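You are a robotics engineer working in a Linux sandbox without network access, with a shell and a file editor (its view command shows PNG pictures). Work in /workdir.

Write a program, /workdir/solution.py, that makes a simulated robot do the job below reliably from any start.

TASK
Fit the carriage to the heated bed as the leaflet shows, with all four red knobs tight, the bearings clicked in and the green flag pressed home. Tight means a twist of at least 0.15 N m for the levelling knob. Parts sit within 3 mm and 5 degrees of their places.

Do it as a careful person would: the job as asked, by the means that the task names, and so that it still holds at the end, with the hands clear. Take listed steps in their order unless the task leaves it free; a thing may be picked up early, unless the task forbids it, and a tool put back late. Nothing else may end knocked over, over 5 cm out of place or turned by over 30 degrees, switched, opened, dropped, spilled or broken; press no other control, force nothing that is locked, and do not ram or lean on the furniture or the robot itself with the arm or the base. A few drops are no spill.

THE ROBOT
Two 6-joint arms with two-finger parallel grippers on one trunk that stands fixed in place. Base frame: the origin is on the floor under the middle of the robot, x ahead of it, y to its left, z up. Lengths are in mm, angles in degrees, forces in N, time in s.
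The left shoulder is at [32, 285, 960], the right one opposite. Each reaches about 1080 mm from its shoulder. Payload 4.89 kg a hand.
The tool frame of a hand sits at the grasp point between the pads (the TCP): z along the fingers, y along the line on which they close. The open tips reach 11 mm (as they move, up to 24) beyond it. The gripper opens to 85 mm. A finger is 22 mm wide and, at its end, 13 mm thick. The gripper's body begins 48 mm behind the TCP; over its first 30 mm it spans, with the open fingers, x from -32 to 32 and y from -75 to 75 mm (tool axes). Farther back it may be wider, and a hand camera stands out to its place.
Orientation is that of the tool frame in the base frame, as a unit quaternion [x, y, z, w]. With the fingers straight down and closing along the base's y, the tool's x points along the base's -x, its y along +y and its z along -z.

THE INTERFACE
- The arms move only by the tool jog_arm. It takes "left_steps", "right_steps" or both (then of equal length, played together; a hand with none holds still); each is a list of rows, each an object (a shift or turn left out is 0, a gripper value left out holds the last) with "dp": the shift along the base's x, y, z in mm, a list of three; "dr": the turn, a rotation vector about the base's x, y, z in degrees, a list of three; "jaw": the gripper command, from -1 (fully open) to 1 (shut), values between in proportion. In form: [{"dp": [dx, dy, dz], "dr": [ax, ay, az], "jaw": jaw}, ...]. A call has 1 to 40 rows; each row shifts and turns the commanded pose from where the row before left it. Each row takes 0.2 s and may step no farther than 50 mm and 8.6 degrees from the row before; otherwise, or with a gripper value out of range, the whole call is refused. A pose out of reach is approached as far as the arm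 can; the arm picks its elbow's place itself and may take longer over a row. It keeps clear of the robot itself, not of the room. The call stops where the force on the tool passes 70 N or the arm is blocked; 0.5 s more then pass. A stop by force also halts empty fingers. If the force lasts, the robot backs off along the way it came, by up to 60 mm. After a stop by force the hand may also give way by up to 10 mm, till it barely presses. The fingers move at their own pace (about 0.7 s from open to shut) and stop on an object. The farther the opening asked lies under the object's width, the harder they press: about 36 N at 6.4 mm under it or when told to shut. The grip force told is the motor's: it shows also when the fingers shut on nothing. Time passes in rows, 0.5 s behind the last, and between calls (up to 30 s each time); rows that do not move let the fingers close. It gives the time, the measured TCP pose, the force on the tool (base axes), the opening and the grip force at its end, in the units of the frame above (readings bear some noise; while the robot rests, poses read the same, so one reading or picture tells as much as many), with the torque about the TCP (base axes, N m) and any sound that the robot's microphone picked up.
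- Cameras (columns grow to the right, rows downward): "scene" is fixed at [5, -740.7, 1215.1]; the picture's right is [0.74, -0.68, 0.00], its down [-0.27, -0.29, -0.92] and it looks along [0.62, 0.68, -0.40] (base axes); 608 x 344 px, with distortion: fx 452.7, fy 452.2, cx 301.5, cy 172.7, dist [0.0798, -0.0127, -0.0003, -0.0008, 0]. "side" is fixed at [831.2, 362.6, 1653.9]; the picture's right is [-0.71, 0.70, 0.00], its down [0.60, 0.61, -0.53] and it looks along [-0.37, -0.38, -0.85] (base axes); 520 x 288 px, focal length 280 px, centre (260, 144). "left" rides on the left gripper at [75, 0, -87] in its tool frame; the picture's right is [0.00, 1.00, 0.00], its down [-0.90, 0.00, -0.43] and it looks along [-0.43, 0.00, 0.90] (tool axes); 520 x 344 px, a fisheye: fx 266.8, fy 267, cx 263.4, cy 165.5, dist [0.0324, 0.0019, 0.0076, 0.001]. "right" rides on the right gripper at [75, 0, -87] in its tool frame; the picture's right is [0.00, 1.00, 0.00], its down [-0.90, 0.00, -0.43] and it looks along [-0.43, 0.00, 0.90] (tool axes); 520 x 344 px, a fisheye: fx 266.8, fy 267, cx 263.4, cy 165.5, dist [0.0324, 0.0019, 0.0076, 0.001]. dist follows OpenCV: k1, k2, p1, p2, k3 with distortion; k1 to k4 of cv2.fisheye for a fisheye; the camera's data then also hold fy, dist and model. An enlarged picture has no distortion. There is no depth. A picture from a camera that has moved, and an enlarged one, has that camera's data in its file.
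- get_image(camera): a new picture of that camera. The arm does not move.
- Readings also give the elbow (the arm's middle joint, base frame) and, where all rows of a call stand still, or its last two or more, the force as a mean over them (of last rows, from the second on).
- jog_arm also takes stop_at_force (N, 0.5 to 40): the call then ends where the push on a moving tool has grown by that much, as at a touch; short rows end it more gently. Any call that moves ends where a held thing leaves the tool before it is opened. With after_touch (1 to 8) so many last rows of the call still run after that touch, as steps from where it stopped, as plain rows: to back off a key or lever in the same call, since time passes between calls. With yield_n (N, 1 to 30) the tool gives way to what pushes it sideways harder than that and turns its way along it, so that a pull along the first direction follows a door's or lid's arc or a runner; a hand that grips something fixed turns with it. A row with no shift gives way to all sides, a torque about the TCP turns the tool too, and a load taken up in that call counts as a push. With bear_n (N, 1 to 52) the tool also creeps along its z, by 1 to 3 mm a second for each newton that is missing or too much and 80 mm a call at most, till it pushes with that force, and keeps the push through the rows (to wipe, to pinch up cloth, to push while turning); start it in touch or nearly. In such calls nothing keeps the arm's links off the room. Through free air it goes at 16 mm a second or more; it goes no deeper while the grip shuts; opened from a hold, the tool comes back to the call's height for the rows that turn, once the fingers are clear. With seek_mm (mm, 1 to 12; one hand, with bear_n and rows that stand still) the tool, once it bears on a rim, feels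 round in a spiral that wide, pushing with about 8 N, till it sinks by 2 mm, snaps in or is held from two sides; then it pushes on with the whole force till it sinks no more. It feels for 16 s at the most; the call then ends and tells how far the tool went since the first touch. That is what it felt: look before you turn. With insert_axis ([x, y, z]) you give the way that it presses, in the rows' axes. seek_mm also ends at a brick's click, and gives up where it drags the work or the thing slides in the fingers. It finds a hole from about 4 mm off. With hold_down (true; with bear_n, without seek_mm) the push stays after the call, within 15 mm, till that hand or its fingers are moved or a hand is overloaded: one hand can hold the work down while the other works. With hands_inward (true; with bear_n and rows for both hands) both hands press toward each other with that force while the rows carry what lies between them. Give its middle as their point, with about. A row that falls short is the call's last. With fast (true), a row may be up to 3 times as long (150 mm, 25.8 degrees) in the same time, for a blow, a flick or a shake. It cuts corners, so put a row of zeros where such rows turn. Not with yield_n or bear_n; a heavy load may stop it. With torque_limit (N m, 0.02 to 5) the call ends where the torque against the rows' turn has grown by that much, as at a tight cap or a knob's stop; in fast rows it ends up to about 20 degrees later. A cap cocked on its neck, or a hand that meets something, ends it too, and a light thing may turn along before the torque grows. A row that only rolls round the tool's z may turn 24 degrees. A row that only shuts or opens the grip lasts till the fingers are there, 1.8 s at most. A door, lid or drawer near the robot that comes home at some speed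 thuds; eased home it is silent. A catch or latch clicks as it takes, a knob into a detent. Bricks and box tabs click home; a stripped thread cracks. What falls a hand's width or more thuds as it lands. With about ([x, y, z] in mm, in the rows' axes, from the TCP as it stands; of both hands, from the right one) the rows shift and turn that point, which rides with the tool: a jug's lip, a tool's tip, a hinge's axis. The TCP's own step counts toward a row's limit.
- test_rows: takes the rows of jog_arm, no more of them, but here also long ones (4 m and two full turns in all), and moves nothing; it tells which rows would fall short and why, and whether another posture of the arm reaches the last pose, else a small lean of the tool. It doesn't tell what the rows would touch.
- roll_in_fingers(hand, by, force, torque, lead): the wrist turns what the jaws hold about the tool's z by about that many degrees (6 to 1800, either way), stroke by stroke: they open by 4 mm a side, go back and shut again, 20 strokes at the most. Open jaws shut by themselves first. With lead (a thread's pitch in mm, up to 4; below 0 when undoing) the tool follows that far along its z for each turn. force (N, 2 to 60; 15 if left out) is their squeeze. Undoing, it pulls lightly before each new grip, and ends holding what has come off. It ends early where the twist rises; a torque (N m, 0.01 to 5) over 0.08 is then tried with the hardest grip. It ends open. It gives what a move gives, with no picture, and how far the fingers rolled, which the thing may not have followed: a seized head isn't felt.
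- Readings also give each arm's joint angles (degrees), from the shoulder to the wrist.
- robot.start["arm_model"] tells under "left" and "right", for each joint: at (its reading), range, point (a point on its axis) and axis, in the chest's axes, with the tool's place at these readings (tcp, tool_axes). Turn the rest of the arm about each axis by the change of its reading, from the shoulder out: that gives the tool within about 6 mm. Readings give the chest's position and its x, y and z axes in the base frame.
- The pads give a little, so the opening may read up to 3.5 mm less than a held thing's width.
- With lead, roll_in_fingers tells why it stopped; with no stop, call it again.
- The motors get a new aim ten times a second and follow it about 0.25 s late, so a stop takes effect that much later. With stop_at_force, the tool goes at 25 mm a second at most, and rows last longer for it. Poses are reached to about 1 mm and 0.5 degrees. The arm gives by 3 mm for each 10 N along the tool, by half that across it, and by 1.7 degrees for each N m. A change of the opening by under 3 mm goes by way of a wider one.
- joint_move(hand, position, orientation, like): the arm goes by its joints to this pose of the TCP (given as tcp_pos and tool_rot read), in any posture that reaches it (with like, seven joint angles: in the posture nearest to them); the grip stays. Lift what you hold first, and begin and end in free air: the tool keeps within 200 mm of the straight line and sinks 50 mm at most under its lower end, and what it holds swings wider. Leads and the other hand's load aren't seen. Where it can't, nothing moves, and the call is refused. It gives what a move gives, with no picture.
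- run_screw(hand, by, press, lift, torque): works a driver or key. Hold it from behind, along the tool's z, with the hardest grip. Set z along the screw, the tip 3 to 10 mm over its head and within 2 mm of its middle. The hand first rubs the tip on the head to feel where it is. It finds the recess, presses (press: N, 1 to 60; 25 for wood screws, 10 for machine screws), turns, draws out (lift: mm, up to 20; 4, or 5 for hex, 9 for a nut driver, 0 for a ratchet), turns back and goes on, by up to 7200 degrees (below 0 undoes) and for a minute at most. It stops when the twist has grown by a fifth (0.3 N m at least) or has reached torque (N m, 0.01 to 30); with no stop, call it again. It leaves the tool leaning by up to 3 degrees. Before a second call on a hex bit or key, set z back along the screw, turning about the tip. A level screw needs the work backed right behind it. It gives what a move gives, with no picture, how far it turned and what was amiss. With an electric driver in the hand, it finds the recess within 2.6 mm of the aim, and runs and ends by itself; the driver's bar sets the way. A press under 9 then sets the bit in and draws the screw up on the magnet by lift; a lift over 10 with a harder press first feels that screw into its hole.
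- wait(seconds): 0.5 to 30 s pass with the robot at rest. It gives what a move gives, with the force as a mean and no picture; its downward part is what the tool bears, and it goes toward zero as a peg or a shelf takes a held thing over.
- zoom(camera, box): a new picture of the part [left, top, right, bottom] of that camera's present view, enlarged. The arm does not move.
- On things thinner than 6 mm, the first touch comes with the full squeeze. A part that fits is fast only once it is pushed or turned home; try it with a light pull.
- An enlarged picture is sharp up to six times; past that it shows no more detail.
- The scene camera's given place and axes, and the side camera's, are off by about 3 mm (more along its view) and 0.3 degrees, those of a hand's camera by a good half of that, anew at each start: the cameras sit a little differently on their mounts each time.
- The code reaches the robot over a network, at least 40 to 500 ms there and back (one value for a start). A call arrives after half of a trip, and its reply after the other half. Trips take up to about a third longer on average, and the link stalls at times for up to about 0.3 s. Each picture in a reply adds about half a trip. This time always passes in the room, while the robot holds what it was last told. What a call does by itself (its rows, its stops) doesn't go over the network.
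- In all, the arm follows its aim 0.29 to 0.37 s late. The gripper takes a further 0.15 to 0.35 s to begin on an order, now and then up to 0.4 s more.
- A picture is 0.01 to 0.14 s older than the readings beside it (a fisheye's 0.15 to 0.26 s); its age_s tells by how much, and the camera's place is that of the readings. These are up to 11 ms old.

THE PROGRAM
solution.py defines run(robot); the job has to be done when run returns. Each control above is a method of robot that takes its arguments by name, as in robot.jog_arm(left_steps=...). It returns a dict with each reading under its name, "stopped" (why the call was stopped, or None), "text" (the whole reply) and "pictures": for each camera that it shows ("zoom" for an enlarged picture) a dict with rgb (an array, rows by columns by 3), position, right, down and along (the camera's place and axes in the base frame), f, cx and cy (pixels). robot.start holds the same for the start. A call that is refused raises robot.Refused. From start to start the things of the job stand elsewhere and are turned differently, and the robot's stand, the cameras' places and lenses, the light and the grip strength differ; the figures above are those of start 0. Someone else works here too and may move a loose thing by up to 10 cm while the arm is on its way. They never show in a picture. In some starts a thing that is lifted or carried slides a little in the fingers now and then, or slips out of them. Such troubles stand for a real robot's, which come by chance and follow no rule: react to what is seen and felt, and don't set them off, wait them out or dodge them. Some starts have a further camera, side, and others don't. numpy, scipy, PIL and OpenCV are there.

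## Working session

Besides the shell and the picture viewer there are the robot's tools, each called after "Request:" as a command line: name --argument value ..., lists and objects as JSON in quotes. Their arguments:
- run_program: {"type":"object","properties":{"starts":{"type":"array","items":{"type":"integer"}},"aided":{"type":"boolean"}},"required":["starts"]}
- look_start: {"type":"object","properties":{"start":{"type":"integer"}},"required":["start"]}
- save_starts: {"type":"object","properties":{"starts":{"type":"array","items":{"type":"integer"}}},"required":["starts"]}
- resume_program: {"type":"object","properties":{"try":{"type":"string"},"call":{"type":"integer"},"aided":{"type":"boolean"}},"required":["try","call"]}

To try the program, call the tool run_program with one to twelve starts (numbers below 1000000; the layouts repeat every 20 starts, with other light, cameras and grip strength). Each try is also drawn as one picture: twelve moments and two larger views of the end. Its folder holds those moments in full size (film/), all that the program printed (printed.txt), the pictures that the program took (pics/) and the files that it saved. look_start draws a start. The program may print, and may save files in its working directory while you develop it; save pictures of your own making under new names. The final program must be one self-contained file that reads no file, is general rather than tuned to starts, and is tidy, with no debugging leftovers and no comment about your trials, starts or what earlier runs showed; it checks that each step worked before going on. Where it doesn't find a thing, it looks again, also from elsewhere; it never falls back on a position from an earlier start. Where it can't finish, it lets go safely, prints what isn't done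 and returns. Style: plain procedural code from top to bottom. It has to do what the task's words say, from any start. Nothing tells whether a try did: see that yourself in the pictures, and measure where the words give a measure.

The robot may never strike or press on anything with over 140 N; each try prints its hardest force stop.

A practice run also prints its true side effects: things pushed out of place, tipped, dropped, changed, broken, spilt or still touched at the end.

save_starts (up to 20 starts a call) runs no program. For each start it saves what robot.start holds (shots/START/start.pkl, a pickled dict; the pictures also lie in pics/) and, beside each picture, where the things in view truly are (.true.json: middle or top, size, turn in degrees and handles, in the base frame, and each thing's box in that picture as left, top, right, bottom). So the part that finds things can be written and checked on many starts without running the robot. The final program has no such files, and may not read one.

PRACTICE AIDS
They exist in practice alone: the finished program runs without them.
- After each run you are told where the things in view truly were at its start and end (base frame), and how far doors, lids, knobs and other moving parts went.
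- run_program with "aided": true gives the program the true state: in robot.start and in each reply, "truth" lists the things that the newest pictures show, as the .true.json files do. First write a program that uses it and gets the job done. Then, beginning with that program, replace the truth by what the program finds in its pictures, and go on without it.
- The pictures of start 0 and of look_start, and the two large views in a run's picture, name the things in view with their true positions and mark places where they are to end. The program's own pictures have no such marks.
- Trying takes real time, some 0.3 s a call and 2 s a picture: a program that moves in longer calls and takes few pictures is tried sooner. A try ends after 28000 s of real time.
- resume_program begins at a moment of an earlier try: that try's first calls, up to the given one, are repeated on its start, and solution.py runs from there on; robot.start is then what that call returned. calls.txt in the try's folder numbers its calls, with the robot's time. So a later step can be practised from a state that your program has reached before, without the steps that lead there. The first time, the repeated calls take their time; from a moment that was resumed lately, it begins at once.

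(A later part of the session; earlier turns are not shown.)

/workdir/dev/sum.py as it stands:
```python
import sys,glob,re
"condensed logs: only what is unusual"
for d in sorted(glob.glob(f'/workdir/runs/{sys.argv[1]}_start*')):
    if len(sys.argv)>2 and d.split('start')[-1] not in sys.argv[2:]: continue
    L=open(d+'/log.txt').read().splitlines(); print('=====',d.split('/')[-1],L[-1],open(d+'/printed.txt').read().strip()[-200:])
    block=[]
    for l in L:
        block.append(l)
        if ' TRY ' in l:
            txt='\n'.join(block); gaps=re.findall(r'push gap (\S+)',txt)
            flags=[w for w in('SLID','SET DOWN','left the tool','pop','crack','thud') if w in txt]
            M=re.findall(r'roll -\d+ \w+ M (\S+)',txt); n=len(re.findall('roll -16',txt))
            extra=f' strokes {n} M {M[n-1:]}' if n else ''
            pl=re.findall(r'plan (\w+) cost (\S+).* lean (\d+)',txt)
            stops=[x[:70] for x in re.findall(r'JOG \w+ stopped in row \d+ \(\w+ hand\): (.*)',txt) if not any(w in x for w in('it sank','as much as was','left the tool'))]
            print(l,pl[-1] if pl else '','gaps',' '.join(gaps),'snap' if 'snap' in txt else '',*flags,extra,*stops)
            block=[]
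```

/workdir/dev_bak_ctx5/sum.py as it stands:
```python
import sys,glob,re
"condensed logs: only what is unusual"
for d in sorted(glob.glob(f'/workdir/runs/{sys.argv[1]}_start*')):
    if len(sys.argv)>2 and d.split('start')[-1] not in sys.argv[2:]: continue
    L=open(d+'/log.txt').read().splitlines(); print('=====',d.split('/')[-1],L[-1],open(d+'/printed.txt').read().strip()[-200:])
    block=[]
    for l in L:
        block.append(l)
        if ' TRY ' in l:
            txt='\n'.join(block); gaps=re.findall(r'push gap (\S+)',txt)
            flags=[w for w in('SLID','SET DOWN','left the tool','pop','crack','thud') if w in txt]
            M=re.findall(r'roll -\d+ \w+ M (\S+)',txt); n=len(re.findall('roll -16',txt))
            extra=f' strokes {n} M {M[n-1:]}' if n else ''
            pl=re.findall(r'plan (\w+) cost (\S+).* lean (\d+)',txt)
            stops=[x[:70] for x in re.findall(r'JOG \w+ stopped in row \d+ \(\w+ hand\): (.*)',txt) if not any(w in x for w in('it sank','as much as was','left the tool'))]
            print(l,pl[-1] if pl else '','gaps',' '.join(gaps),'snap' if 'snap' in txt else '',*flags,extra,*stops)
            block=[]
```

Request:
run_program --starts '[138,139,140,141,142,143,144,145,146,147,148,154]'

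```text
start 138: the program ran to its end; ended at 1808 s after 773 calls; force stops 0; side effects: none; picture: runs/028_start138/film.png
truly, at the start (base frame, mm): strain relief middle [499.0, -149.0, 748.0], turned -80.0 degrees; short spacer middle [575.0, -124.0, 747.0], turned 113.0 degrees; long spacer middle [564.0, -8.0, 749.0], turned -44.0 degrees; long spacer middle [565.0, 45.0, 749.0], turned 25.0 degrees; long spacer middle [527.0, 44.0, 749.0], turned -40.0 degrees; bed carriage middle [366.0, 291.0, 751.0], turned -167.0 degrees; linear bearing middle [516.0, 225.0, 747.0], turned -92.0 degrees; linear bearing middle [718.0, 238.0, 748.0], turned -116.0 degrees; linear bearing middle [545.0, 165.0, 747.0], turned -128.0 degrees; levelling knob middle [389.0, -176.0, 745.0], turned -30.0 degrees; levelling knob middle [388.0, -246.0, 745.0], turned -119.0 degrees; levelling knob middle [278.0, -227.0, 745.0], turned -139.0 degrees; levelling knob middle [626.0, -287.0, 745.0], turned -8.0 degrees; end stop flag middle [321.0, -163.0, 758.0], turned -170.0 degrees; bearing rest middle [629.0, 120.0, 749.0], turned -92.0 degrees; bed leaflet middle [779.0, -6.0, 873.0], turned -89.0 degrees
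truly, at the end (base frame, mm): strain relief middle [474.0, 88.0, 754.0], turned -91.0 degrees; short spacer middle [473.0, 97.0, 757.0], turned -164.0 degrees; long spacer middle [316.0, 98.0, 755.0], turned -78.0 degrees; long spacer middle [316.0, -58.0, 755.0], turned -86.0 degrees; long spacer middle [472.0, -58.0, 755.0], turned -110.0 degrees; bed carriage middle [395.0, 19.0, 775.0], turned -90.0 degrees; linear bearing middle [429.0, 51.0, 777.0], turned -90.0 degrees; linear bearing middle [361.0, 19.0, 778.0], turned -90.0 degrees; linear bearing middle [429.0, -13.0, 778.0], turned 90.0 degrees; levelling knob middle [473.0, 98.0, 773.0], turned -51.0 degrees; levelling knob middle [317.0, -58.0, 773.0], turned -127.0 degrees; levelling knob middle [473.0, -58.0, 773.0], turned -109.0 degrees; levelling knob middle [317.0, 98.0, 773.0], turned 73.0 degrees; end stop flag middle [373.0, 69.0, 787.0], turned -90.0 degrees; double gear middle [325.0, 530.0, 749.0], turned -59.0 degrees; gear train base middle [360.0, 730.0, 779.0], turned -90.0 degrees
All parts are fitted.

start 139: the program ran to its end; ended at 1757 s after 800 calls; force stops 0; side effects: none; picture: runs/028_start139/film.png
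truly, at the start (base frame, mm): strain relief middle [588.0, -325.0, 748.0], turned -74.0 degrees; short spacer middle [374.0, -265.0, 747.0], turned 179.0 degrees; long spacer middle [413.0, -214.0, 749.0], turned -32.0 degrees; long spacer middle [618.0, -155.0, 749.0], turned -24.0 degrees; long spacer middle [611.0, -249.0, 749.0], turned 54.0 degrees; bed carriage middle [380.0, 157.0, 751.0], turned -1.0 degrees; linear bearing middle [579.0, -164.0, 753.0], turned -76.0 degrees; linear bearing middle [559.0, -38.0, 755.0], turned -89.0 degrees; linear bearing middle [555.0, 119.0, 747.0], turned -165.0 degrees; levelling knob middle [359.0, -366.0, 745.0], turned -57.0 degrees; levelling knob middle [288.0, -347.0, 745.0], turned 141.0 degrees; levelling knob middle [506.0, -301.0, 745.0], turned 48.0 degrees; levelling knob middle [307.0, -261.0, 745.0], turned 82.0 degrees; end stop flag middle [268.0, -19.0, 758.0], turned -155.0 degrees; bed leaflet middle [747.0, -40.0, 873.0], turned -91.0 degrees; bearing rest middle [560.0, -66.0, 749.0], turned -89.0 degrees
truly, at the end (base frame, mm): strain relief middle [474.0, -11.0, 754.0], turned -90.0 degrees; short spacer middle [473.0, -3.0, 757.0], turned 99.0 degrees; long spacer middle [473.0, -158.0, 755.0], turned -60.0 degrees; long spacer middle [317.0, -158.0, 755.0], turned 18.0 degrees; long spacer middle [317.0, -2.0, 755.0], turned 55.0 degrees; bed carriage middle [395.0, -80.0, 775.0], turned -90.0 degrees; linear bearing middle [429.0, -48.0, 777.0], turned -90.0 degrees; linear bearing middle [429.0, -112.0, 778.0], turned -90.0 degrees; linear bearing middle [361.0, -80.0, 778.0], turned 90.0 degrees; levelling knob middle [317.0, -2.0, 773.0], turned -41.0 degrees; levelling knob middle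 [473.0, -158.0, 773.0], turned 126.0 degrees; levelling knob middle [317.0, -158.0, 773.0], turned 51.0 degrees; levelling knob middle [473.0, -2.0, 773.0], turned 128.0 degrees; end stop flag middle [373.0, -30.0, 787.0], turned -91.0 degrees; gear train base middle [360.0, 630.0, 779.0], turned -90.0 degrees; bridge pillar middle [488.0, 580.0, 764.0], turned 90.0 degrees
All parts are fitted.

start 140: the program ran to its end; ended at 1787 s after 822 calls; force stops 0; side effects: none; picture: runs/028_start140/film.png
truly, at the start (base frame, mm): strain relief middle [566.0, 245.0, 748.0], turned -90.0 degrees; short spacer middle [669.0, -127.0, 747.0], turned -117.0 degrees; long spacer middle [332.0, -199.0, 749.0], turned 62.0 degrees; long spacer middle [422.0, -113.0, 749.0], turned 120.0 degrees; long spacer middle [476.0, -297.0, 749.0], turned 11.0 degrees; bed carriage middle [435.0, 269.0, 751.0], turned 175.0 degrees; linear bearing middle [688.0, 281.0, 747.0], turned -78.0 degrees; linear bearing middle [613.0, -110.0, 747.0], turned 106.0 degrees; linear bearing middle [671.0, -15.0, 747.0], turned -84.0 degrees; levelling knob middle [383.0, -188.0, 745.0], turned 18.0 degrees; levelling knob middle [402.0, -267.0, 745.0], turned 31.0 degrees; levelling knob middle [491.0, -191.0, 745.0], turned 167.0 degrees; levelling knob middle [598.0, -298.0, 745.0], turned -42.0 degrees; end stop flag middle [624.0, 83.0, 766.0], turned -165.0 degrees; bearing rest middle [620.0, 125.0, 749.0], turned -90.0 degrees; heated bed middle [445.0, 20.0, 761.0], turned -90.0 degrees
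truly, at the end (base frame, mm): strain relief middle [523.0, 89.0, 754.0], turned -91.0 degrees; short spacer middle [523.0, 98.0, 757.0], turned -25.0 degrees; long spacer middle [366.0, -58.0, 755.0], turned 22.0 degrees; long spacer middle [522.0, -58.0, 755.0], turned -161.0 degrees; long spacer middle [367.0, 98.0, 755.0], turned 74.0 degrees; bed carriage middle [445.0, 21.0, 775.0], turned -90.0 degrees; linear bearing middle [411.0, 21.0, 778.0], turned -90.0 degrees; linear bearing middle [479.0, -12.0, 778.0], turned 89.0 degrees; linear bearing middle [479.0, 52.0, 777.0], turned -90.0 degrees; levelling knob middle [367.0, -58.0, 773.0], turned 12.0 degrees; levelling knob middle [523.0, -58.0, 773.0], turned 9.0 degrees; levelling knob middle [523.0, 98.0, 773.0], turned 147.0 degrees; levelling knob middle [367.0, 98.0, 773.0], turned -39.0 degrees; end stop flag middle [424.0, 70.0, 787.0], turned 90.0 degrees; double gear middle [375.0, 530.0, 749.0], turned -59.0 degrees; gear train base middle [410.0, 730.0, 779.0], turned -90.0 degrees
All parts are fitted.

start 141: the program ran to its end; ended at 1671 s after 807 calls; force stops 0; side effects: none; picture: runs/028_start141/film.png
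truly, at the start (base frame, mm): strain relief middle [559.0, -298.0, 748.0], turned -60.0 degrees; short spacer middle [334.0, -208.0, 747.0], turned 41.0 degrees; long spacer middle [723.0, -333.0, 749.0], turned 64.0 degrees; long spacer middle [363.0, -246.0, 749.0], turned 92.0 degrees; long spacer middle [681.0, 22.0, 749.0], turned -178.0 degrees; bed carriage middle [436.0, 226.0, 751.0], turned -89.0 degrees; linear bearing middle [763.0, 179.0, 747.0], turned 52.0 degrees; linear bearing middle [670.0, 242.0, 747.0], turned -83.0 degrees; linear bearing middle [566.0, 147.0, 747.0], turned -10.0 degrees; levelling knob middle [487.0, -231.0, 745.0], turned 77.0 degrees; levelling knob middle [630.0, -253.0, 745.0], turned 67.0 degrees; levelling knob middle [351.0, -308.0, 745.0], turned 2.0 degrees; levelling knob middle [391.0, -182.0, 745.0], turned 155.0 degrees; end stop flag middle [588.0, -131.0, 758.0], turned -166.0 degrees; bearing rest middle [620.0, 75.0, 749.0], turned -90.0 degrees; heated bed middle [445.0, -30.0, 761.0], turned -90.0 degrees
truly, at the end (base frame, mm): strain relief middle [524.0, 38.0, 754.0], turned -91.0 degrees; short spacer middle [523.0, 48.0, 757.0], turned -51.0 degrees; long spacer middle [366.0, 48.0, 755.0], turned 51.0 degrees; long spacer middle [523.0, -108.0, 755.0], turned 116.0 degrees; long spacer middle [367.0, -108.0, 755.0], turned 147.0 degrees; bed carriage middle [444.0, -30.0, 775.0], turned -90.0 degrees; linear bearing middle [410.0, -30.0, 778.0], turned 91.0 degrees; linear bearing middle [478.0, 2.0, 777.0], turned -90.0 degrees; linear bearing middle [478.0, -62.0, 778.0], turned -90.0 degrees; levelling knob middle [367.0, -108.0, 773.0], turned 56.0 degrees; levelling knob middle [523.0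, -108.0, 773.0], turned 42.0 degrees; levelling knob middle [367.0, 48.0, 773.0], turned -2.0 degrees; levelling knob middle [523.0, 48.0, 773.0], turned -36.0 degrees; end stop flag middle [423.0, 20.0, 787.0], turned -89.0 degrees; gear train base middle [410.0, 680.0, 779.0], turned -90.0 degrees; double gear middle [375.0, 480.0, 749.0], turned -59.0 degrees
All parts are fitted.

start 142: the program ran to its end; ended at 1644 s after 798 calls; force stops 0; side effects: none; picture: runs/028_start142/film.png
truly, at the start (base frame, mm): strain relief middle [711.0, -160.0, 748.0], turned -174.0 degrees; short spacer middle [542.0, 3.0, 747.0], turned -31.0 degrees; long spacer middle [275.0, -231.0, 749.0], turned -117.0 degrees; long spacer middle [428.0, -77.0, 749.0], turned -115.0 degrees; long spacer middle [285.0, -137.0, 749.0], turned 2.0 degrees; bed carriage middle [394.0, 331.0, 751.0], turned 179.0 degrees; linear bearing middle [629.0, -92.0, 747.0], turned 143.0 degrees; linear bearing middle [600.0, 388.0, 747.0], turned -25.0 degrees; linear bearing middle [470.0, -131.0, 747.0], turned -104.0 degrees; levelling knob middle [551.0, -52.0, 745.0], turned -172.0 degrees; levelling knob middle [338.0, -111.0, 745.0], turned -115.0 degrees; levelling knob middle [559.0, -141.0, 745.0], turned -106.0 degrees; levelling knob middle [424.0, -234.0, 745.0], turned -36.0 degrees; end stop flag middle [626.0, 289.0, 758.0], turned -109.0 degrees; bed leaflet middle [755.0, 179.0, 873.0], turned -91.0 degrees; bearing rest middle [570.0, 175.0, 749.0], turned -90.0 degrees
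truly, at the end (base frame, mm): strain relief middle [474.0, 138.0, 754.0], turned -90.0 degrees; short spacer middle [473.0, 147.0, 757.0], turned -30.0 degrees; long spacer middle [317.0, 148.0, 755.0], turned -51.0 degrees; long spacer middle [472.0, -8.0, 755.0], turned -125.0 degrees; long spacer middle [316.0, -9.0, 755.0], turned 148.0 degrees; bed carriage middle [395.0, 70.0, 775.0], turned -90.0 degrees; linear bearing middle [429.0, 102.0, 777.0], turned 90.0 degrees; linear bearing middle [361.0, 70.0, 778.0], turned -90.0 degrees; linear bearing middle [429.0, 38.0, 778.0], turned -90.0 degrees; levelling knob middle [317.0, -8.0, 773.0], turned 47.0 degrees; levelling knob middle [473.0, 148.0, 773.0], turned 49.0 degrees; levelling knob middle [473.0, -8.0, 773.0], turned -130.0 degrees; levelling knob middle [317.0, 148.0, 773.0], turned -54.0 degrees; end stop flag middle [373.0, 120.0, 787.0], turned -90.0 degrees; double gear middle [325.0, 580.0, 749.0], turned -59.0 degrees; gear spacer middle [305.0, 505.0, 753.0], turned 90.0 degrees
All parts are fitted.

start 143: the program ran to its end; ended at 1649 s after 834 calls; force stops 0; side effects: none; picture: runs/028_start143/film.png
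truly, at the start (base frame, mm): strain relief middle [558.0, -140.0, 748.0], turned -177.0 degrees; short spacer middle [492.0, -155.0, 747.0], turned 6.0 degrees; long spacer middle [282.0, -337.0, 749.0], turned 69.0 degrees; long spacer middle [413.0, -366.0, 749.0], turned -167.0 degrees; long spacer middle [533.0, -218.0, 749.0], turned -29.0 degrees; bed carriage middle [325.0, 197.0, 751.0], turned -98.0 degrees; linear bearing middle [475.0, 15.0, 747.0], turned 105.0 degrees; linear bearing middle [585.0, 146.0, 747.0], turned 21.0 degrees; linear bearing middle [407.0, -242.0, 747.0], turned 83.0 degrees; levelling knob middle [252.0, -213.0, 745.0], turned -100.0 degrees; levelling knob middle [318.0, -180.0, 745.0], turned -96.0 degrees; levelling knob middle [527.0, -320.0, 745.0], turned 64.0 degrees; levelling knob middle [433.0, -314.0, 745.0], turned 23.0 degrees; end stop flag middle [598.0, 199.0, 758.0], turned -105.0 degrees; bed leaflet middle [705.0, -138.0, 873.0], turned -92.0 degrees; bearing rest middle [520.0, 75.0, 749.0], turned -90.0 degrees
truly, at the end (base frame, mm): strain relief middle [424.0, 40.0, 754.0], turned -89.0 degrees; short spacer middle [422.0, 48.0, 757.0], turned 100.0 degrees; long spacer middle [266.0, -108.0, 755.0], turned 102.0 degrees; long spacer middle [266.0, 49.0, 755.0], turned -131.0 degrees; long spacer middle [422.0, -108.0, 755.0], turned 22.0 degrees; bed carriage middle [345.0, -30.0, 775.0], turned -90.0 degrees; linear bearing middle [379.0, -62.0, 778.0], turned 90.0 degrees; linear bearing middle [311.0, -30.0, 778.0], turned -91.0 degrees; linear bearing middle [379.0, 2.0, 777.0], turned 90.0 degrees; levelling knob middle [266.0, -108.0, 773.0], turned -168.0 degrees; levelling knob middle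 [422.0, 48.0, 773.0], turned -129.0 degrees; levelling knob middle [266.0, 48.0, 773.0], turned 64.0 degrees; levelling knob middle [422.0, -108.0, 773.0], turned 2.0 degrees; end stop flag middle [323.0, 20.0, 787.0], turned 90.0 degrees; bridge pillar middle [438.0, 630.0, 764.0], turned 90.0 degrees; bridge pillar middle [438.0, 590.0, 764.0], turned 90.0 degrees
All parts are fitted.

start 144: the program ran to its end; ended at 2041 s after 846 calls; force stops 0; side effects: none; picture: runs/028_start144/film.png
truly, at the start (base frame, mm): strain relief middle [506.0, -115.0, 748.0], turned 11.0 degrees; short spacer middle [427.0, -254.0, 747.0], turned 150.0 degrees; long spacer middle [232.0, -329.0, 749.0], turned 45.0 degrees; long spacer middle [439.0, -180.0, 749.0], turned -148.0 degrees; long spacer middle [224.0, -371.0, 749.0], turned 69.0 degrees; bed carriage middle [351.0, 228.0, 751.0], turned 20.0 degrees; linear bearing middle [656.0, 208.0, 747.0], turned 142.0 degrees; linear bearing middle [472.0, 70.0, 747.0], turned 86.0 degrees; linear bearing middle [456.0, -21.0, 747.0], turned -80.0 degrees; levelling knob middle [253.0, -232.0, 745.0], turned -1.0 degrees; levelling knob middle [503.0, -183.0, 745.0], turned -107.0 degrees; levelling knob middle [342.0, -253.0, 745.0], turned -74.0 degrees; levelling knob middle [324.0, -336.0, 745.0], turned 44.0 degrees; end stop flag middle [550.0, -251.0, 758.0], turned 67.0 degrees; bearing rest middle [534.0, 87.0, 749.0], turned -89.0 degrees; bed leaflet middle [711.0, -137.0, 873.0], turned -101.0 degrees
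truly, at the end (base frame, mm): strain relief middle [424.0, 39.0, 754.0], turned -91.0 degrees; short spacer middle [423.0, 48.0, 757.0], turned -107.0 degrees; long spacer middle [266.0, -108.0, 755.0], turned 55.0 degrees; long spacer middle [422.0, -109.0, 755.0], turned -148.0 degrees; long spacer middle [266.0, 48.0, 755.0], turned 99.0 degrees; bed carriage middle [345.0, -30.0, 775.0], turned -90.0 degrees; linear bearing middle [311.0, -30.0, 778.0], turned -90.0 degrees; linear bearing middle [379.0, -62.0, 778.0], turned 90.0 degrees; linear bearing middle [379.0, 2.0, 777.0], turned -90.0 degrees; levelling knob middle [266.0, -108.0, 773.0], turned -23.0 degrees; levelling knob middle [423.0, 48.0, 773.0], turned -107.0 degrees; levelling knob middle [422.0, -108.0, 773.0], turned -99.0 degrees; levelling knob middle [267.0, 48.0, 773.0], turned -1.0 degrees; end stop flag middle [324.0, 20.0, 787.0], turned 90.0 degrees; bridge pillar middle [438.0, 630.0, 764.0], turned 90.0 degrees; bridge pillar middle [438.0, 590.0, 764.0], turned 90.0 degrees
All parts are fitted.

start 145: the program ran to its end; ended at 1814 s after 816 calls; force stops 0; side effects: none; picture: runs/028_start145/film.png
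truly, at the start (base frame, mm): strain relief middle [578.0, -196.0, 748.0], turned -96.0 degrees; short spacer middle [213.0, -224.0, 747.0], turned 146.0 degrees; long spacer middle [365.0, -292.0, 749.0], turned 69.0 degrees; long spacer middle [302.0, -252.0, 749.0], turned -98.0 degrees; long spacer middle [481.0, -209.0, 749.0], turned -92.0 degrees; bed carriage middle [349.0, 184.0, 751.0], turned 79.0 degrees; linear bearing middle [479.0, -9.0, 747.0], turned -68.0 degrees; linear bearing middle [589.0, 181.0, 748.0], turned -25.0 degrees; linear bearing middle [488.0, -124.0, 747.0], turned -37.0 degrees; levelling knob middle [446.0, -290.0, 745.0], turned -70.0 degrees; levelling knob middle [291.0, -308.0, 745.0], turned -55.0 degrees; levelling knob middle [519.0, -315.0, 745.0], turned -157.0 degrees; levelling knob middle [387.0, -376.0, 745.0], turned 130.0 degrees; end stop flag middle [542.0, 201.0, 758.0], turned 61.0 degrees; bed leaflet middle [731.0, -93.0, 873.0], turned -97.0 degrees; bearing rest middle [546.0, 23.0, 749.0], turned -82.0 degrees
truly, at the end (base frame, mm): strain relief middle [424.0, -11.0, 754.0], turned -90.0 degrees; short spacer middle [423.0, -2.0, 757.0], turned -112.0 degrees; long spacer middle [267.0, -2.0, 755.0], turned 80.0 degrees; long spacer middle [422.0, -159.0, 755.0], turned -77.0 degrees; long spacer middle [266.0, -158.0, 755.0], turned -161.0 degrees; bed carriage middle [345.0, -80.0, 775.0], turned -90.0 degrees; linear bearing middle [379.0, -48.0, 777.0], turned -90.0 degrees; linear bearing middle [311.0, -80.0, 778.0], turned 91.0 degrees; linear bearing middle [379.0, -112.0, 778.0], turned 90.0 degrees; levelling knob middle [423.0, -2.0, 773.0], turned -108.0 degrees; levelling knob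 middle [267.0, -158.0, 773.0], turned -83.0 degrees; levelling knob middle [423.0, -158.0, 773.0], turned -174.0 degrees; levelling knob middle [267.0, -2.0, 773.0], turned 129.0 degrees; end stop flag middle [323.0, -30.0, 787.0], turned 90.0 degrees; gear train base middle [310.0, 630.0, 779.0], turned -90.0 degrees; bridge pillar middle [438.0, 580.0, 764.0], turned 90.0 degrees
All parts are fitted.

start 146: the program ran to its end; ended at 2283 s after 907 calls; force stops 0; side effects: none; picture: runs/028_start146/film.png
truly, at the start (base frame, mm): strain relief middle [520.0, -49.0, 748.0], turned 171.0 degrees; short spacer middle [622.0, -59.0, 747.0], turned -136.0 degrees; long spacer middle [516.0, -148.0, 749.0], turned -32.0 degrees; long spacer middle [562.0, -158.0, 749.0], turned -129.0 degrees; long spacer middle [669.0, -63.0, 749.0], turned -62.0 degrees; bed carriage middle [813.0, 350.0, 751.0], turned -48.0 degrees; linear bearing middle [735.0, 45.0, 747.0], turned -138.0 degrees; linear bearing middle [722.0, -48.0, 747.0], turned -171.0 degrees; linear bearing middle [946.0, 277.0, 747.0], turned -11.0 degrees; levelling knob middle [597.0, -117.0, 745.0], turned 135.0 degrees; levelling knob middle [491.0, 77.0, 745.0], turned 151.0 degrees; levelling knob middle [405.0, -13.0, 745.0], turned -46.0 degrees; levelling knob middle [571.0, -12.0, 745.0], turned 33.0 degrees; end stop flag middle [582.0, -219.0, 758.0], turned 150.0 degrees; heated bed middle [647.0, 159.0, 761.0], turned -135.0 degrees; bed leaflet middle [880.0, -142.0, 873.0], turned -143.0 degrees
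truly, at the end (base frame, mm): strain relief middle [752.0, 151.0, 754.0], turned -136.0 degrees; short spacer middle [757.0, 159.0, 757.0], turned 97.0 degrees; long spacer middle [647.0, 268.0, 755.0], turned -2.0 degrees; long spacer middle [537.0, 159.0, 755.0], turned -119.0 degrees; long spacer middle [647.0, 49.0, 755.0], turned -39.0 degrees; bed carriage middle [647.0, 158.0, 775.0], turned -135.0 degrees; linear bearing middle [648.0, 111.0, 778.0], turned 44.0 degrees; linear bearing middle [623.0, 182.0, 778.0], turned 44.0 degrees; linear bearing middle [693.0, 156.0, 777.0], turned 45.0 degrees; levelling knob middle [647.0, 48.0, 773.0], turned 112.0 degrees; levelling knob middle [757.0, 158.0, 773.0], turned 111.0 degrees; levelling knob middle [647.0, 269.0, 773.0], turned -64.0 degrees; levelling knob middle [537.0, 158.0, 773.0], turned 30.0 degrees; end stop flag middle [667.0, 209.0, 787.0], turned -135.0 degrees
All parts are fitted.

start 147: the program ran to its end; ended at 1782 s after 817 calls; force stops 0; side effects: none; picture: runs/028_start147/film.png
truly, at the start (base frame, mm): strain relief middle [672.0, -218.0, 748.0], turned 7.0 degrees; short spacer middle [479.0, -228.0, 747.0], turned -123.0 degrees; long spacer middle [488.0, -66.0, 749.0], turned -11.0 degrees; long spacer middle [517.0, -132.0, 749.0], turned 93.0 degrees; long spacer middle [582.0, -49.0, 749.0], turned 69.0 degrees; bed carriage middle [424.0, 328.0, 751.0], turned 45.0 degrees; linear bearing middle [666.0, 260.0, 747.0], turned 125.0 degrees; linear bearing middle [584.0, 270.0, 747.0], turned 107.0 degrees; linear bearing middle [579.0, 159.0, 750.0], turned 140.0 degrees; levelling knob middle [458.0, -132.0, 745.0], turned -45.0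 degrees; levelling knob middle [355.0, -192.0, 745.0], turned 139.0 degrees; levelling knob middle [672.0, -162.0, 745.0], turned -108.0 degrees; levelling knob middle [655.0, -12.0, 745.0], turned -91.0 degrees; end stop flag middle [632.0, 163.0, 764.0], turned -172.0 degrees; bearing rest middle [620.0, 175.0, 749.0], turned -90.0 degrees; bed leaflet middle [834.0, 119.0, 873.0], turned -85.0 degrees
truly, at the end (base frame, mm): strain relief middle [524.0, 139.0, 754.0], turned -89.0 degrees; short spacer middle [523.0, 148.0, 757.0], turned -20.0 degrees; long spacer middle [523.0, -7.0, 755.0], turned -75.0 degrees; long spacer middle [367.0, 148.0, 755.0], turned 80.0 degrees; long spacer middle [366.0, -7.0, 755.0], turned 86.0 degrees; bed carriage middle [444.0, 70.0, 775.0], turned -90.0 degrees; linear bearing middle [410.0, 70.0, 778.0], turned 89.0 degrees; linear bearing middle [478.0, 102.0, 777.0], turned 90.0 degrees; linear bearing middle [478.0, 38.0, 778.0], turned 90.0 degrees; levelling knob middle [523.0, 148.0, 773.0], turned -77.0 degrees; levelling knob middle [523.0, -8.0, 773.0], turned 109.0 degrees; levelling knob middle [367.0, 148.0, 773.0], turned -112.0 degrees; levelling knob middle [367.0, -7.0, 773.0], turned 176.0 degrees; end stop flag middle [423.0, 120.0, 787.0], turned 90.0 degrees; double gear middle [375.0, 580.0, 749.0], turned -59.0 degrees; gear spacer middle [355.0, 505.0, 753.0], turned 90.0 degrees
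All parts are fitted.

start 148: the program ran to its end; ended at 1673 s after 807 calls; force stops 0; side effects: none; picture: runs/028_start148/film.png
truly, at the start (base frame, mm): strain relief middle [562.0, -161.0, 748.0], turned 76.0 degrees; short spacer middle [441.0, -109.0, 747.0], turned 22.0 degrees; long spacer middle [486.0, -162.0, 749.0], turned 3.0 degrees; long spacer middle [542.0, -93.0, 749.0], turned 42.0 degrees; long spacer middle [609.0, -70.0, 749.0], turned -143.0 degrees; bed carriage middle [740.0, 264.0, 751.0], turned 31.0 degrees; linear bearing middle [708.0, -6.0, 754.0], turned -44.0 degrees; linear bearing middle [944.0, 125.0, 747.0], turned -143.0 degrees; linear bearing middle [801.0, 123.0, 747.0], turned -136.0 degrees; levelling knob middle [400.0, -63.0, 745.0], turned -123.0 degrees; levelling knob middle [442.0, -223.0, 745.0], turned 75.0 degrees; levelling knob middle [470.0, -18.0, 745.0], turned 69.0 degrees; levelling knob middle [350.0, 4.0, 745.0], turned 144.0 degrees; end stop flag middle [525.0, -122.0, 758.0], turned 52.0 degrees; heated bed middle [576.0, 88.0, 761.0], turned -135.0 degrees; bearing rest middle [762.0, 15.0, 749.0], turned -136.0 degrees
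truly, at the end (base frame, mm): strain relief middle [680.0, 81.0, 754.0], turned -134.0 degrees; short spacer middle [686.0, 89.0, 757.0], turned 62.0 degrees; long spacer middle [575.0, 198.0, 755.0], turned 126.0 degrees; long spacer middle [465.0, 88.0, 755.0], turned -10.0 degrees; long spacer middle [575.0, -22.0, 755.0], turned -119.0 degrees; bed carriage middle [576.0, 88.0, 775.0], turned -135.0 degrees; linear bearing middle [577.0, 41.0, 777.0], turned 45.0 degrees; linear bearing middle [551.0, 112.0, 778.0], turned -135.0 degrees; linear bearing middle [622.0, 87.0, 777.0], turned -135.0 degrees; levelling knob middle [465.0, 88.0, 773.0], turned -139.0 degrees; levelling knob middle [576.0, 199.0, 773.0], turned 130.0 degrees; levelling knob middle [686.0, 88.0, 773.0], turned 44.0 degrees; levelling knob middle [576.0, -22.0, 773.0], turned 121.0 degrees; end stop flag middle [595.0, 139.0, 787.0], turned -135.0 degrees
All parts are fitted.

start 154: the program ran to its end; ended at 1940 s after 827 calls; force stops 0; side effects: none; picture: runs/028_start154/film.png
truly, at the start (base frame, mm): strain relief middle [446.0, -263.0, 748.0], turned -152.0 degrees; short spacer middle [263.0, -60.0, 747.0], turned -54.0 degrees; long spacer middle [487.0, 154.0, 749.0], turned -83.0 degrees; long spacer middle [531.0, -107.0, 749.0], turned -75.0 degrees; long spacer middle [367.0, -113.0, 749.0], turned -150.0 degrees; bed carriage middle [389.0, 289.0, 751.0], turned 77.0 degrees; linear bearing middle [648.0, -50.0, 748.0], turned -134.0 degrees; linear bearing middle [635.0, 112.0, 748.0], turned 97.0 degrees; linear bearing middle [518.0, 41.0, 748.0], turned -134.0 degrees; levelling knob middle [351.0, -207.0, 745.0], turned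 25.0 degrees; levelling knob middle [541.0, -195.0, 745.0], turned -149.0 degrees; levelling knob middle [452.0, -140.0, 745.0], turned -173.0 degrees; levelling knob middle [384.0, -273.0, 745.0], turned 175.0 degrees; end stop flag middle [357.0, -154.0, 758.0], turned 75.0 degrees; bed leaflet middle [781.0, 33.0, 873.0], turned -79.0 degrees; bearing rest middle [570.0, 125.0, 749.0], turned -90.0 degrees
truly, at the end (base frame, mm): strain relief middle [474.0, 90.0, 754.0], turned -89.0 degrees; short spacer middle [472.0, 98.0, 757.0], turned 56.0 degrees; long spacer middle [316.0, -58.0, 755.0], turned 145.0 degrees; long spacer middle [317.0, 99.0, 755.0], turned -37.0 degrees; long spacer middle [472.0, -57.0, 755.0], turned -159.0 degrees; bed carriage middle [394.0, 20.0, 775.0], turned -90.0 degrees; linear bearing middle [428.0, 52.0, 777.0], turned -90.0 degrees; linear bearing middle [360.0, 20.0, 778.0], turned 90.0 degrees; linear bearing middle [428.0, -12.0, 778.0], turned 90.0 degrees; levelling knob middle [317.0, -57.0, 773.0], turned -8.0 degrees; levelling knob middle [473.0, -57.0, 773.0], turned -154.0 degrees; levelling knob middle [473.0, 99.0, 773.0], turned 169.0 degrees; levelling knob middle [317.0, 99.0, 773.0], turned 177.0 degrees; end stop flag middle [373.0, 70.0, 787.0], turned -90.0 degrees; double gear middle [325.0, 530.0, 749.0], turned -59.0 degrees; gear train base middle [360.0, 730.0, 779.0], turned -90.0 degrees
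All parts are fitted.
```

```bash
cd /workdir; python3 dev/sum.py 028 | grep -E "=====|FAILED|SLID|SET DOWN|left the tool|pop|crack|thud" | cut -c1-220
```

```text
===== 028_start138 1808 END cpu 59 All parts are fitted.
517 TRY carriage ok ('left', '1.2', '0') gaps 0.0  SLID 
1503 TRY knob ok ('right', '1.6', '0') gaps -0.8  SLID  strokes 8 M ['-0.18', '0.02', '0.04', '0.02', '0.21', '0.3']
1581 TRY bearing ok ('left', '4.9', '0') gaps 0.3 0.1 snap pop 
===== 028_start139 1757 END cpu 65 All parts are fitted.
1601 TRY bearing ok ('right', '10.4', '21') gaps -0.0 0.4 snap SLID pop 
1683 TRY bearing ok ('left', '4.5', '0') gaps 3.8 0.6 -0.4 snap pop 
===== 028_start140 1787 END cpu 63 All parts are fitted.
1642 TRY bearing ok ('left', '7.8', '0') gaps 0.5 -1.1 snap pop 
===== 028_start141 1671 END cpu 61 All parts are fitted.
296 TRY long spacer ok ('right', '1.6', '0') gaps 34.1 -0.5  SLID 
===== 028_start142 1644 END cpu 55 All parts are fitted.
===== 028_start143 1649 END cpu 63 All parts are fitted.
===== 028_start144 2040 END cpu 73 All parts are fitted.
1394 TRY knob ok ('right', '1.2', '0') gaps 0.1  SLID  strokes 8 M ['-0.34']
1430 TRY knob FAILED ('right', '4.4', '10') gaps   left the tool 
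1788 TRY bearing ok ('left', '9.1', '32') gaps -0.9 0.0 snap SLID 
===== 028_start145 1814 END cpu 64 All parts are fitted.
===== 028_start146 2283 END cpu 120 All parts are fitted.
283 TRY short spacer FAILED ('left', '3.3', '0') gaps   
1812 TRY bearing FAILED ('left', '4.6', '0') gaps   left the tool 
1862 TRY bearing FAILED ('left', '10.3', '8') gaps   
1908 TRY bearing FAILED ('left', '10.3', '8') gaps   
1964 TRY bearing FAILED ('left', '10.3', '8') gaps   
2044 TRY bearing ok ('left', '5.5', '0') gaps 0.5 -0.7 snap left the tool 
2179 TRY flag FAILED ('right', '1.3', '0') gaps   left the tool 
===== 028_start147 1781 END cpu 74 All parts are fitted.
1562 TRY bearing ok ('left', '13.7', '21') gaps -5.4 -0.4 snap SLID 
===== 028_start148 1673 END cpu 68 All parts are fitted.
270 TRY long spacer FAILED  gaps   
1445 TRY bearing ok ('left', '10.1', '0') gaps 0.7 -0.3 snap pop 
1529 TRY bearing ok ('left', '7.5', '0') gaps 3.4 0.0 -0.3 snap pop 
===== 028_start154 1940 END cpu 74 All parts are fitted.
1073 TRY knob FAILED ('right', '1.0', '0') gaps   left the tool 
1363 TRY knob FAILED ('right', '1.0', '0') gaps   left the tool 
```

```bash
cd /workdir; cat dev/sum.py; ls runs/028_start138; cat runs/028_start138/printed.txt
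```

```text
import sys,glob,re
"condensed logs: only what is unusual"
for d in sorted(glob.glob(f'/workdir/runs/{sys.argv[1]}_start*')):
    if len(sys.argv)>2 and d.split('start')[-1] not in sys.argv[2:]: continue
    L=open(d+'/log.txt').read().splitlines(); print('=====',d.split('/')[-1],L[-1],open(d+'/printed.txt').read().strip()[-200:])
    block=[]
    for l in L:
        block.append(l)
        if ' TRY ' in l:
            txt='\n'.join(block); gaps=re.findall(r'push gap (\S+)',txt)
            flags=[w for w in('SLID','SET DOWN','left the tool','pop','crack','thud') if w in txt]
            M=re.findall(r'roll -\d+ \w+ M (\S+)',txt); n=len(re.findall('roll -16',txt))
            extra=f' strokes {n} M {M[n-1:]}' if n else ''
            pl=re.findall(r'plan (\w+) cost (\S+).* lean (\d+)',txt)
            stops=[x[:70] for x in re.findall(r'JOG \w+ stopped in row \d+ \(\w+ hand\): (.*)',txt) if not any(w in x for w in('it sank','as much as was','left the tool'))]
            print(l,pl[-1] if pl else '','gaps',' '.join(gaps),'snap' if 'snap' in txt else '',*flags,extra,*stops)
            block=[]
calls.txt
film
film.png
log.txt
pics
printed.txt
rec.pkl
solution.py
All parts are fitted.
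```

```bash
cd /workdir; awk '$1>=215 && $1<=345 || $1>=1760' runs/028_start146/log.txt | cut -c1-200
```

```text
223   pick True open 14.0
228   inhand #29 steady 0.89  d [0.4,0.7,0.0][-0.0,-0.0,-0.0]
228   base #30 0.94 [0.4,-0.2,0.0][0.0,-0.0,0.0]
249   push gap -0.2 xy [-0.1,0.1] F [-0.26, 0.04, -0.18] []
257     seen_on_seat #31 share 0.93 col 0.91
257   seated strain relief [-0.0,-0.3,-0.0]
257 TRY strain relief ok
268   locate short spacer #33 sc 0.61 True [622.4,-58.9,746.1][-0.0,0.0,0.0] top 753.1 cpu 1
268   plan left cost 3.3 w 16 open 27 lean 0 cpu 0
276     pick_up #34 share 0.84 col 1.00
280     pick_up #35 share 0.00 col 1.00
283   pick False open 26.7
283 TRY short spacer FAILED
289   stock #36 cpu 2 [('ca', 0.7), ('kn', 0.79), ('kn', 0.67), ('kn', 0.64), ('kn', 0.6), ('lo', 0.77), ('lo', 0.77), ('lo', 0.73), ('fl', 0.37), ('sh', 0.6), ('be', 0.54), ('be', 0.33), ('be', 0.3)]
299   locate short spacer #38 sc 0.60 True [550.9,-71.2,746.1][-0.0,0.0,-0.0] top 753.1 cpu 1
299   plan left cost 3.3 w 16 open 27 lean 0 cpu 0
306     pick_up #39 share 0.87 col 1.00
310     pick_up #40 share 0.89 col 1.00
320   pick True open 16.0
325   inhand #41 steady 0.81  d [-0.9,0.5,0.0][-0.0,-0.2,-0.0]
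341   push gap 29.8 xy [0.5,-0.6] F [-0.26, 0.17, -0.21] []
1766   push gap -0.5 xy [0.2,-0.6] F [0.17, -0.01, -0.19] ['heard: snap']
1768   press_home True
1768 TRY bearing ok
1780   locate bearing #95 sc 0.30 True [721.7,-48.8,746.6][-7.1,89.8,7.1] top 754.1 cpu 0
1780   plan left cost 4.6 w 15 open 26 lean 0 cpu 2
1793     pick_up #96 share 0.90 col 1.00
1797     pick_up #97 share 0.96 col 1.00
1808   pick True open 14.9
1810     JOG left the held thing left the tool; the commanded pose is now the measured one [] [694.7,153.0,821.7] open 0.1 F [-0.1, -0.5, 0.4]
1812 TRY bearing FAILED
1820   stock #98 cpu 2 [('fl', 0.37), ('be', 0.33), ('be', 0.3)]
1830   locate bearing #100 sc 0.30 True [716.0,24.0,746.6][-52.1,78.6,52.1] top 754.1 cpu 0
1830   plan left cost 10.3 w 15 open 26 lean 8 cpu 11
1852     pick_up #101 share 0.68 col 1.00
1857     pick_up #102 share 0.92 col 1.00
1862   pick False open 26.0
1862 TRY bearing FAILED
1868   stock #103 cpu 1 [('fl', 0.37), ('be', 0.37), ('be', 0.33)]
1880   locate bearing #105 sc 0.37 True [716.7,23.6,746.6][-55.9,76.8,55.9] top 754.1 cpu 2
1880   plan left cost 10.3 w 15 open 26 lean 8 cpu 11
1898     pick_up #106 share 0.68 col 1.00
1903     pick_up #107 share 0.67 col 1.00
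1908   pick False open 25.7
1908 TRY bearing FAILED
1917   stock #108 cpu 1 [('fl', 0.37), ('be', 0.37), ('be', 0.33)]
1929   locate bearing #110 sc 0.37 True [716.0,24.2,746.6][-52.2,78.6,52.2] top 754.1 cpu 0
1929   plan left cost 10.3 w 15 open 26 lean 8 cpu 11
1951     pick_up #111 share 0.64 col 1.00
1955     pick_up #112 share 0.63 col 1.00
1964   pick False open 0.1
1964 TRY bearing FAILED
1966     JOG left the held thing left the tool; the commanded pose is now the measured one [] [715.2,24.0,811.0] open 0.1 F [-0.9, -0.9, 0.4]
1979   locate bearing #114 sc 0.33 True [946.7,277.7,746.6][-121.5,11.7,121.5] top 754.1 cpu 0
1979   plan left cost 5.5 w 15 open 26 lean 0 cpu 1
1988     pick_up #115 share 0.91 col 1.00
1992     pick_up #116 share 0.96 col 1.00
2002   pick True open 14.9
2007   inhand #117 steady 0.76  d [-0.4,0.3,0.0][0.0,0.4,-0.3]
2007   base #118 0.90 [0.1,-0.7,0.0][-0.0,0.0,-0.0]
2023     JOG left touch ['heard: snap'] [693.9,156.8,795.5] open 14.9 F [0.6, -0.4, -1.4]
2023   push gap 0.5 xy [-0.2,0.4] F [-0.32, -0.19, -0.62] ['heard: snap']
2042   push gap -0.7 xy [0.5,-1.2] F [0.05, 0.09, -0.25] ['heard: snap']
2044   press_home True
2044 TRY bearing ok
2050   stock #119 cpu 1 [('fl', 0.37), ('be', 0.26)]
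2060   locate bearing #121 sc 0.26 True [719.0,20.9,746.6][-53.5,78.0,53.5] top 754.1 cpu 0
2060   plan left cost 10.3 w 15 open 26 lean 8 cpu 9
2075     pick_up #122 share 0.90 col 1.00
2080     pick_up #123 share 0.94 col 1.00
2089   pick True open 14.7
2096   inhand #124 steady 0.91  d [0.3,0.4,-0.0][0.0,-0.1,-0.4]
2096   base #125 0.79 [0.2,-0.4,0.0][0.0,-0.0,-0.0]
2113     JOG left touch ['heard: snap'] [623.1,182.0,799.2] open 14.7 F [0.3, -0.8, -3.0]
2113   push gap 0.4 xy [0.3,0.1] F [0.04, 0.14, -0.26] ['heard: snap']
2132   push gap -0.7 xy [0.0,-0.0] F [-0.02, 0.03, 0.06] ['heard: snap']
2134   press_home True
2134 TRY bearing ok
2149   locate flag #127 sc 0.37 True [581.9,-219.6,739.1][-0.0,-0.0,150.7] top 775.1 cpu 1
2149   plan right cost 1.3 w 18 open 29 lean 0 cpu 0
2160     pick_up #128 share 0.90 col 1.00
2164     pick_up #129 share 0.82 col 1.00
2174   pick True open 17.9
2177     JOG right : the held thing left the tool; the commanded pose is now the measured one [] [637.3,63.1,831.1] open 0.0 F [0.1, 0.4, 0.2]
2179 TRY flag FAILED
2193   stock #130 cpu 0 [('fl', 0.34)]
2211   locate flag #132 sc 0.34 True [602.3,-122.2,739.1][-0.0,0.0,167.3] top 775.1 cpu 1
2211   plan right cost 1.3 w 18 open 29 lean 0 cpu 0
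2219     pick_up #133 share 0.83 col 1.00
2223     pick_up #134 share 0.78 col 1.00
2233   pick True open 18.0
2237   inhand #135 steady 0.86  d [0.0,0.5,0.0][0.0,-0.2,-0.4]
2237   base #136 0.92 [-0.1,0.4,-0.0][0.0,-0.0,-0.0]
2254     JOG right touch ['heard: snap'] [665.5,207.6,802.9] open 18.0 F [-0.2, -0.3, 2.0]
2254   push gap -0.0 xy [-0.4,0.3] F [0.09, -0.13, -0.23] ['heard: snap']
2272   push gap 0.7 xy [2.7,0.9] F [-1.71, -0.1, 20.82] ['heard: snap']
2274   press_home True
2274 TRY flag ok
2283 END cpu 120
```

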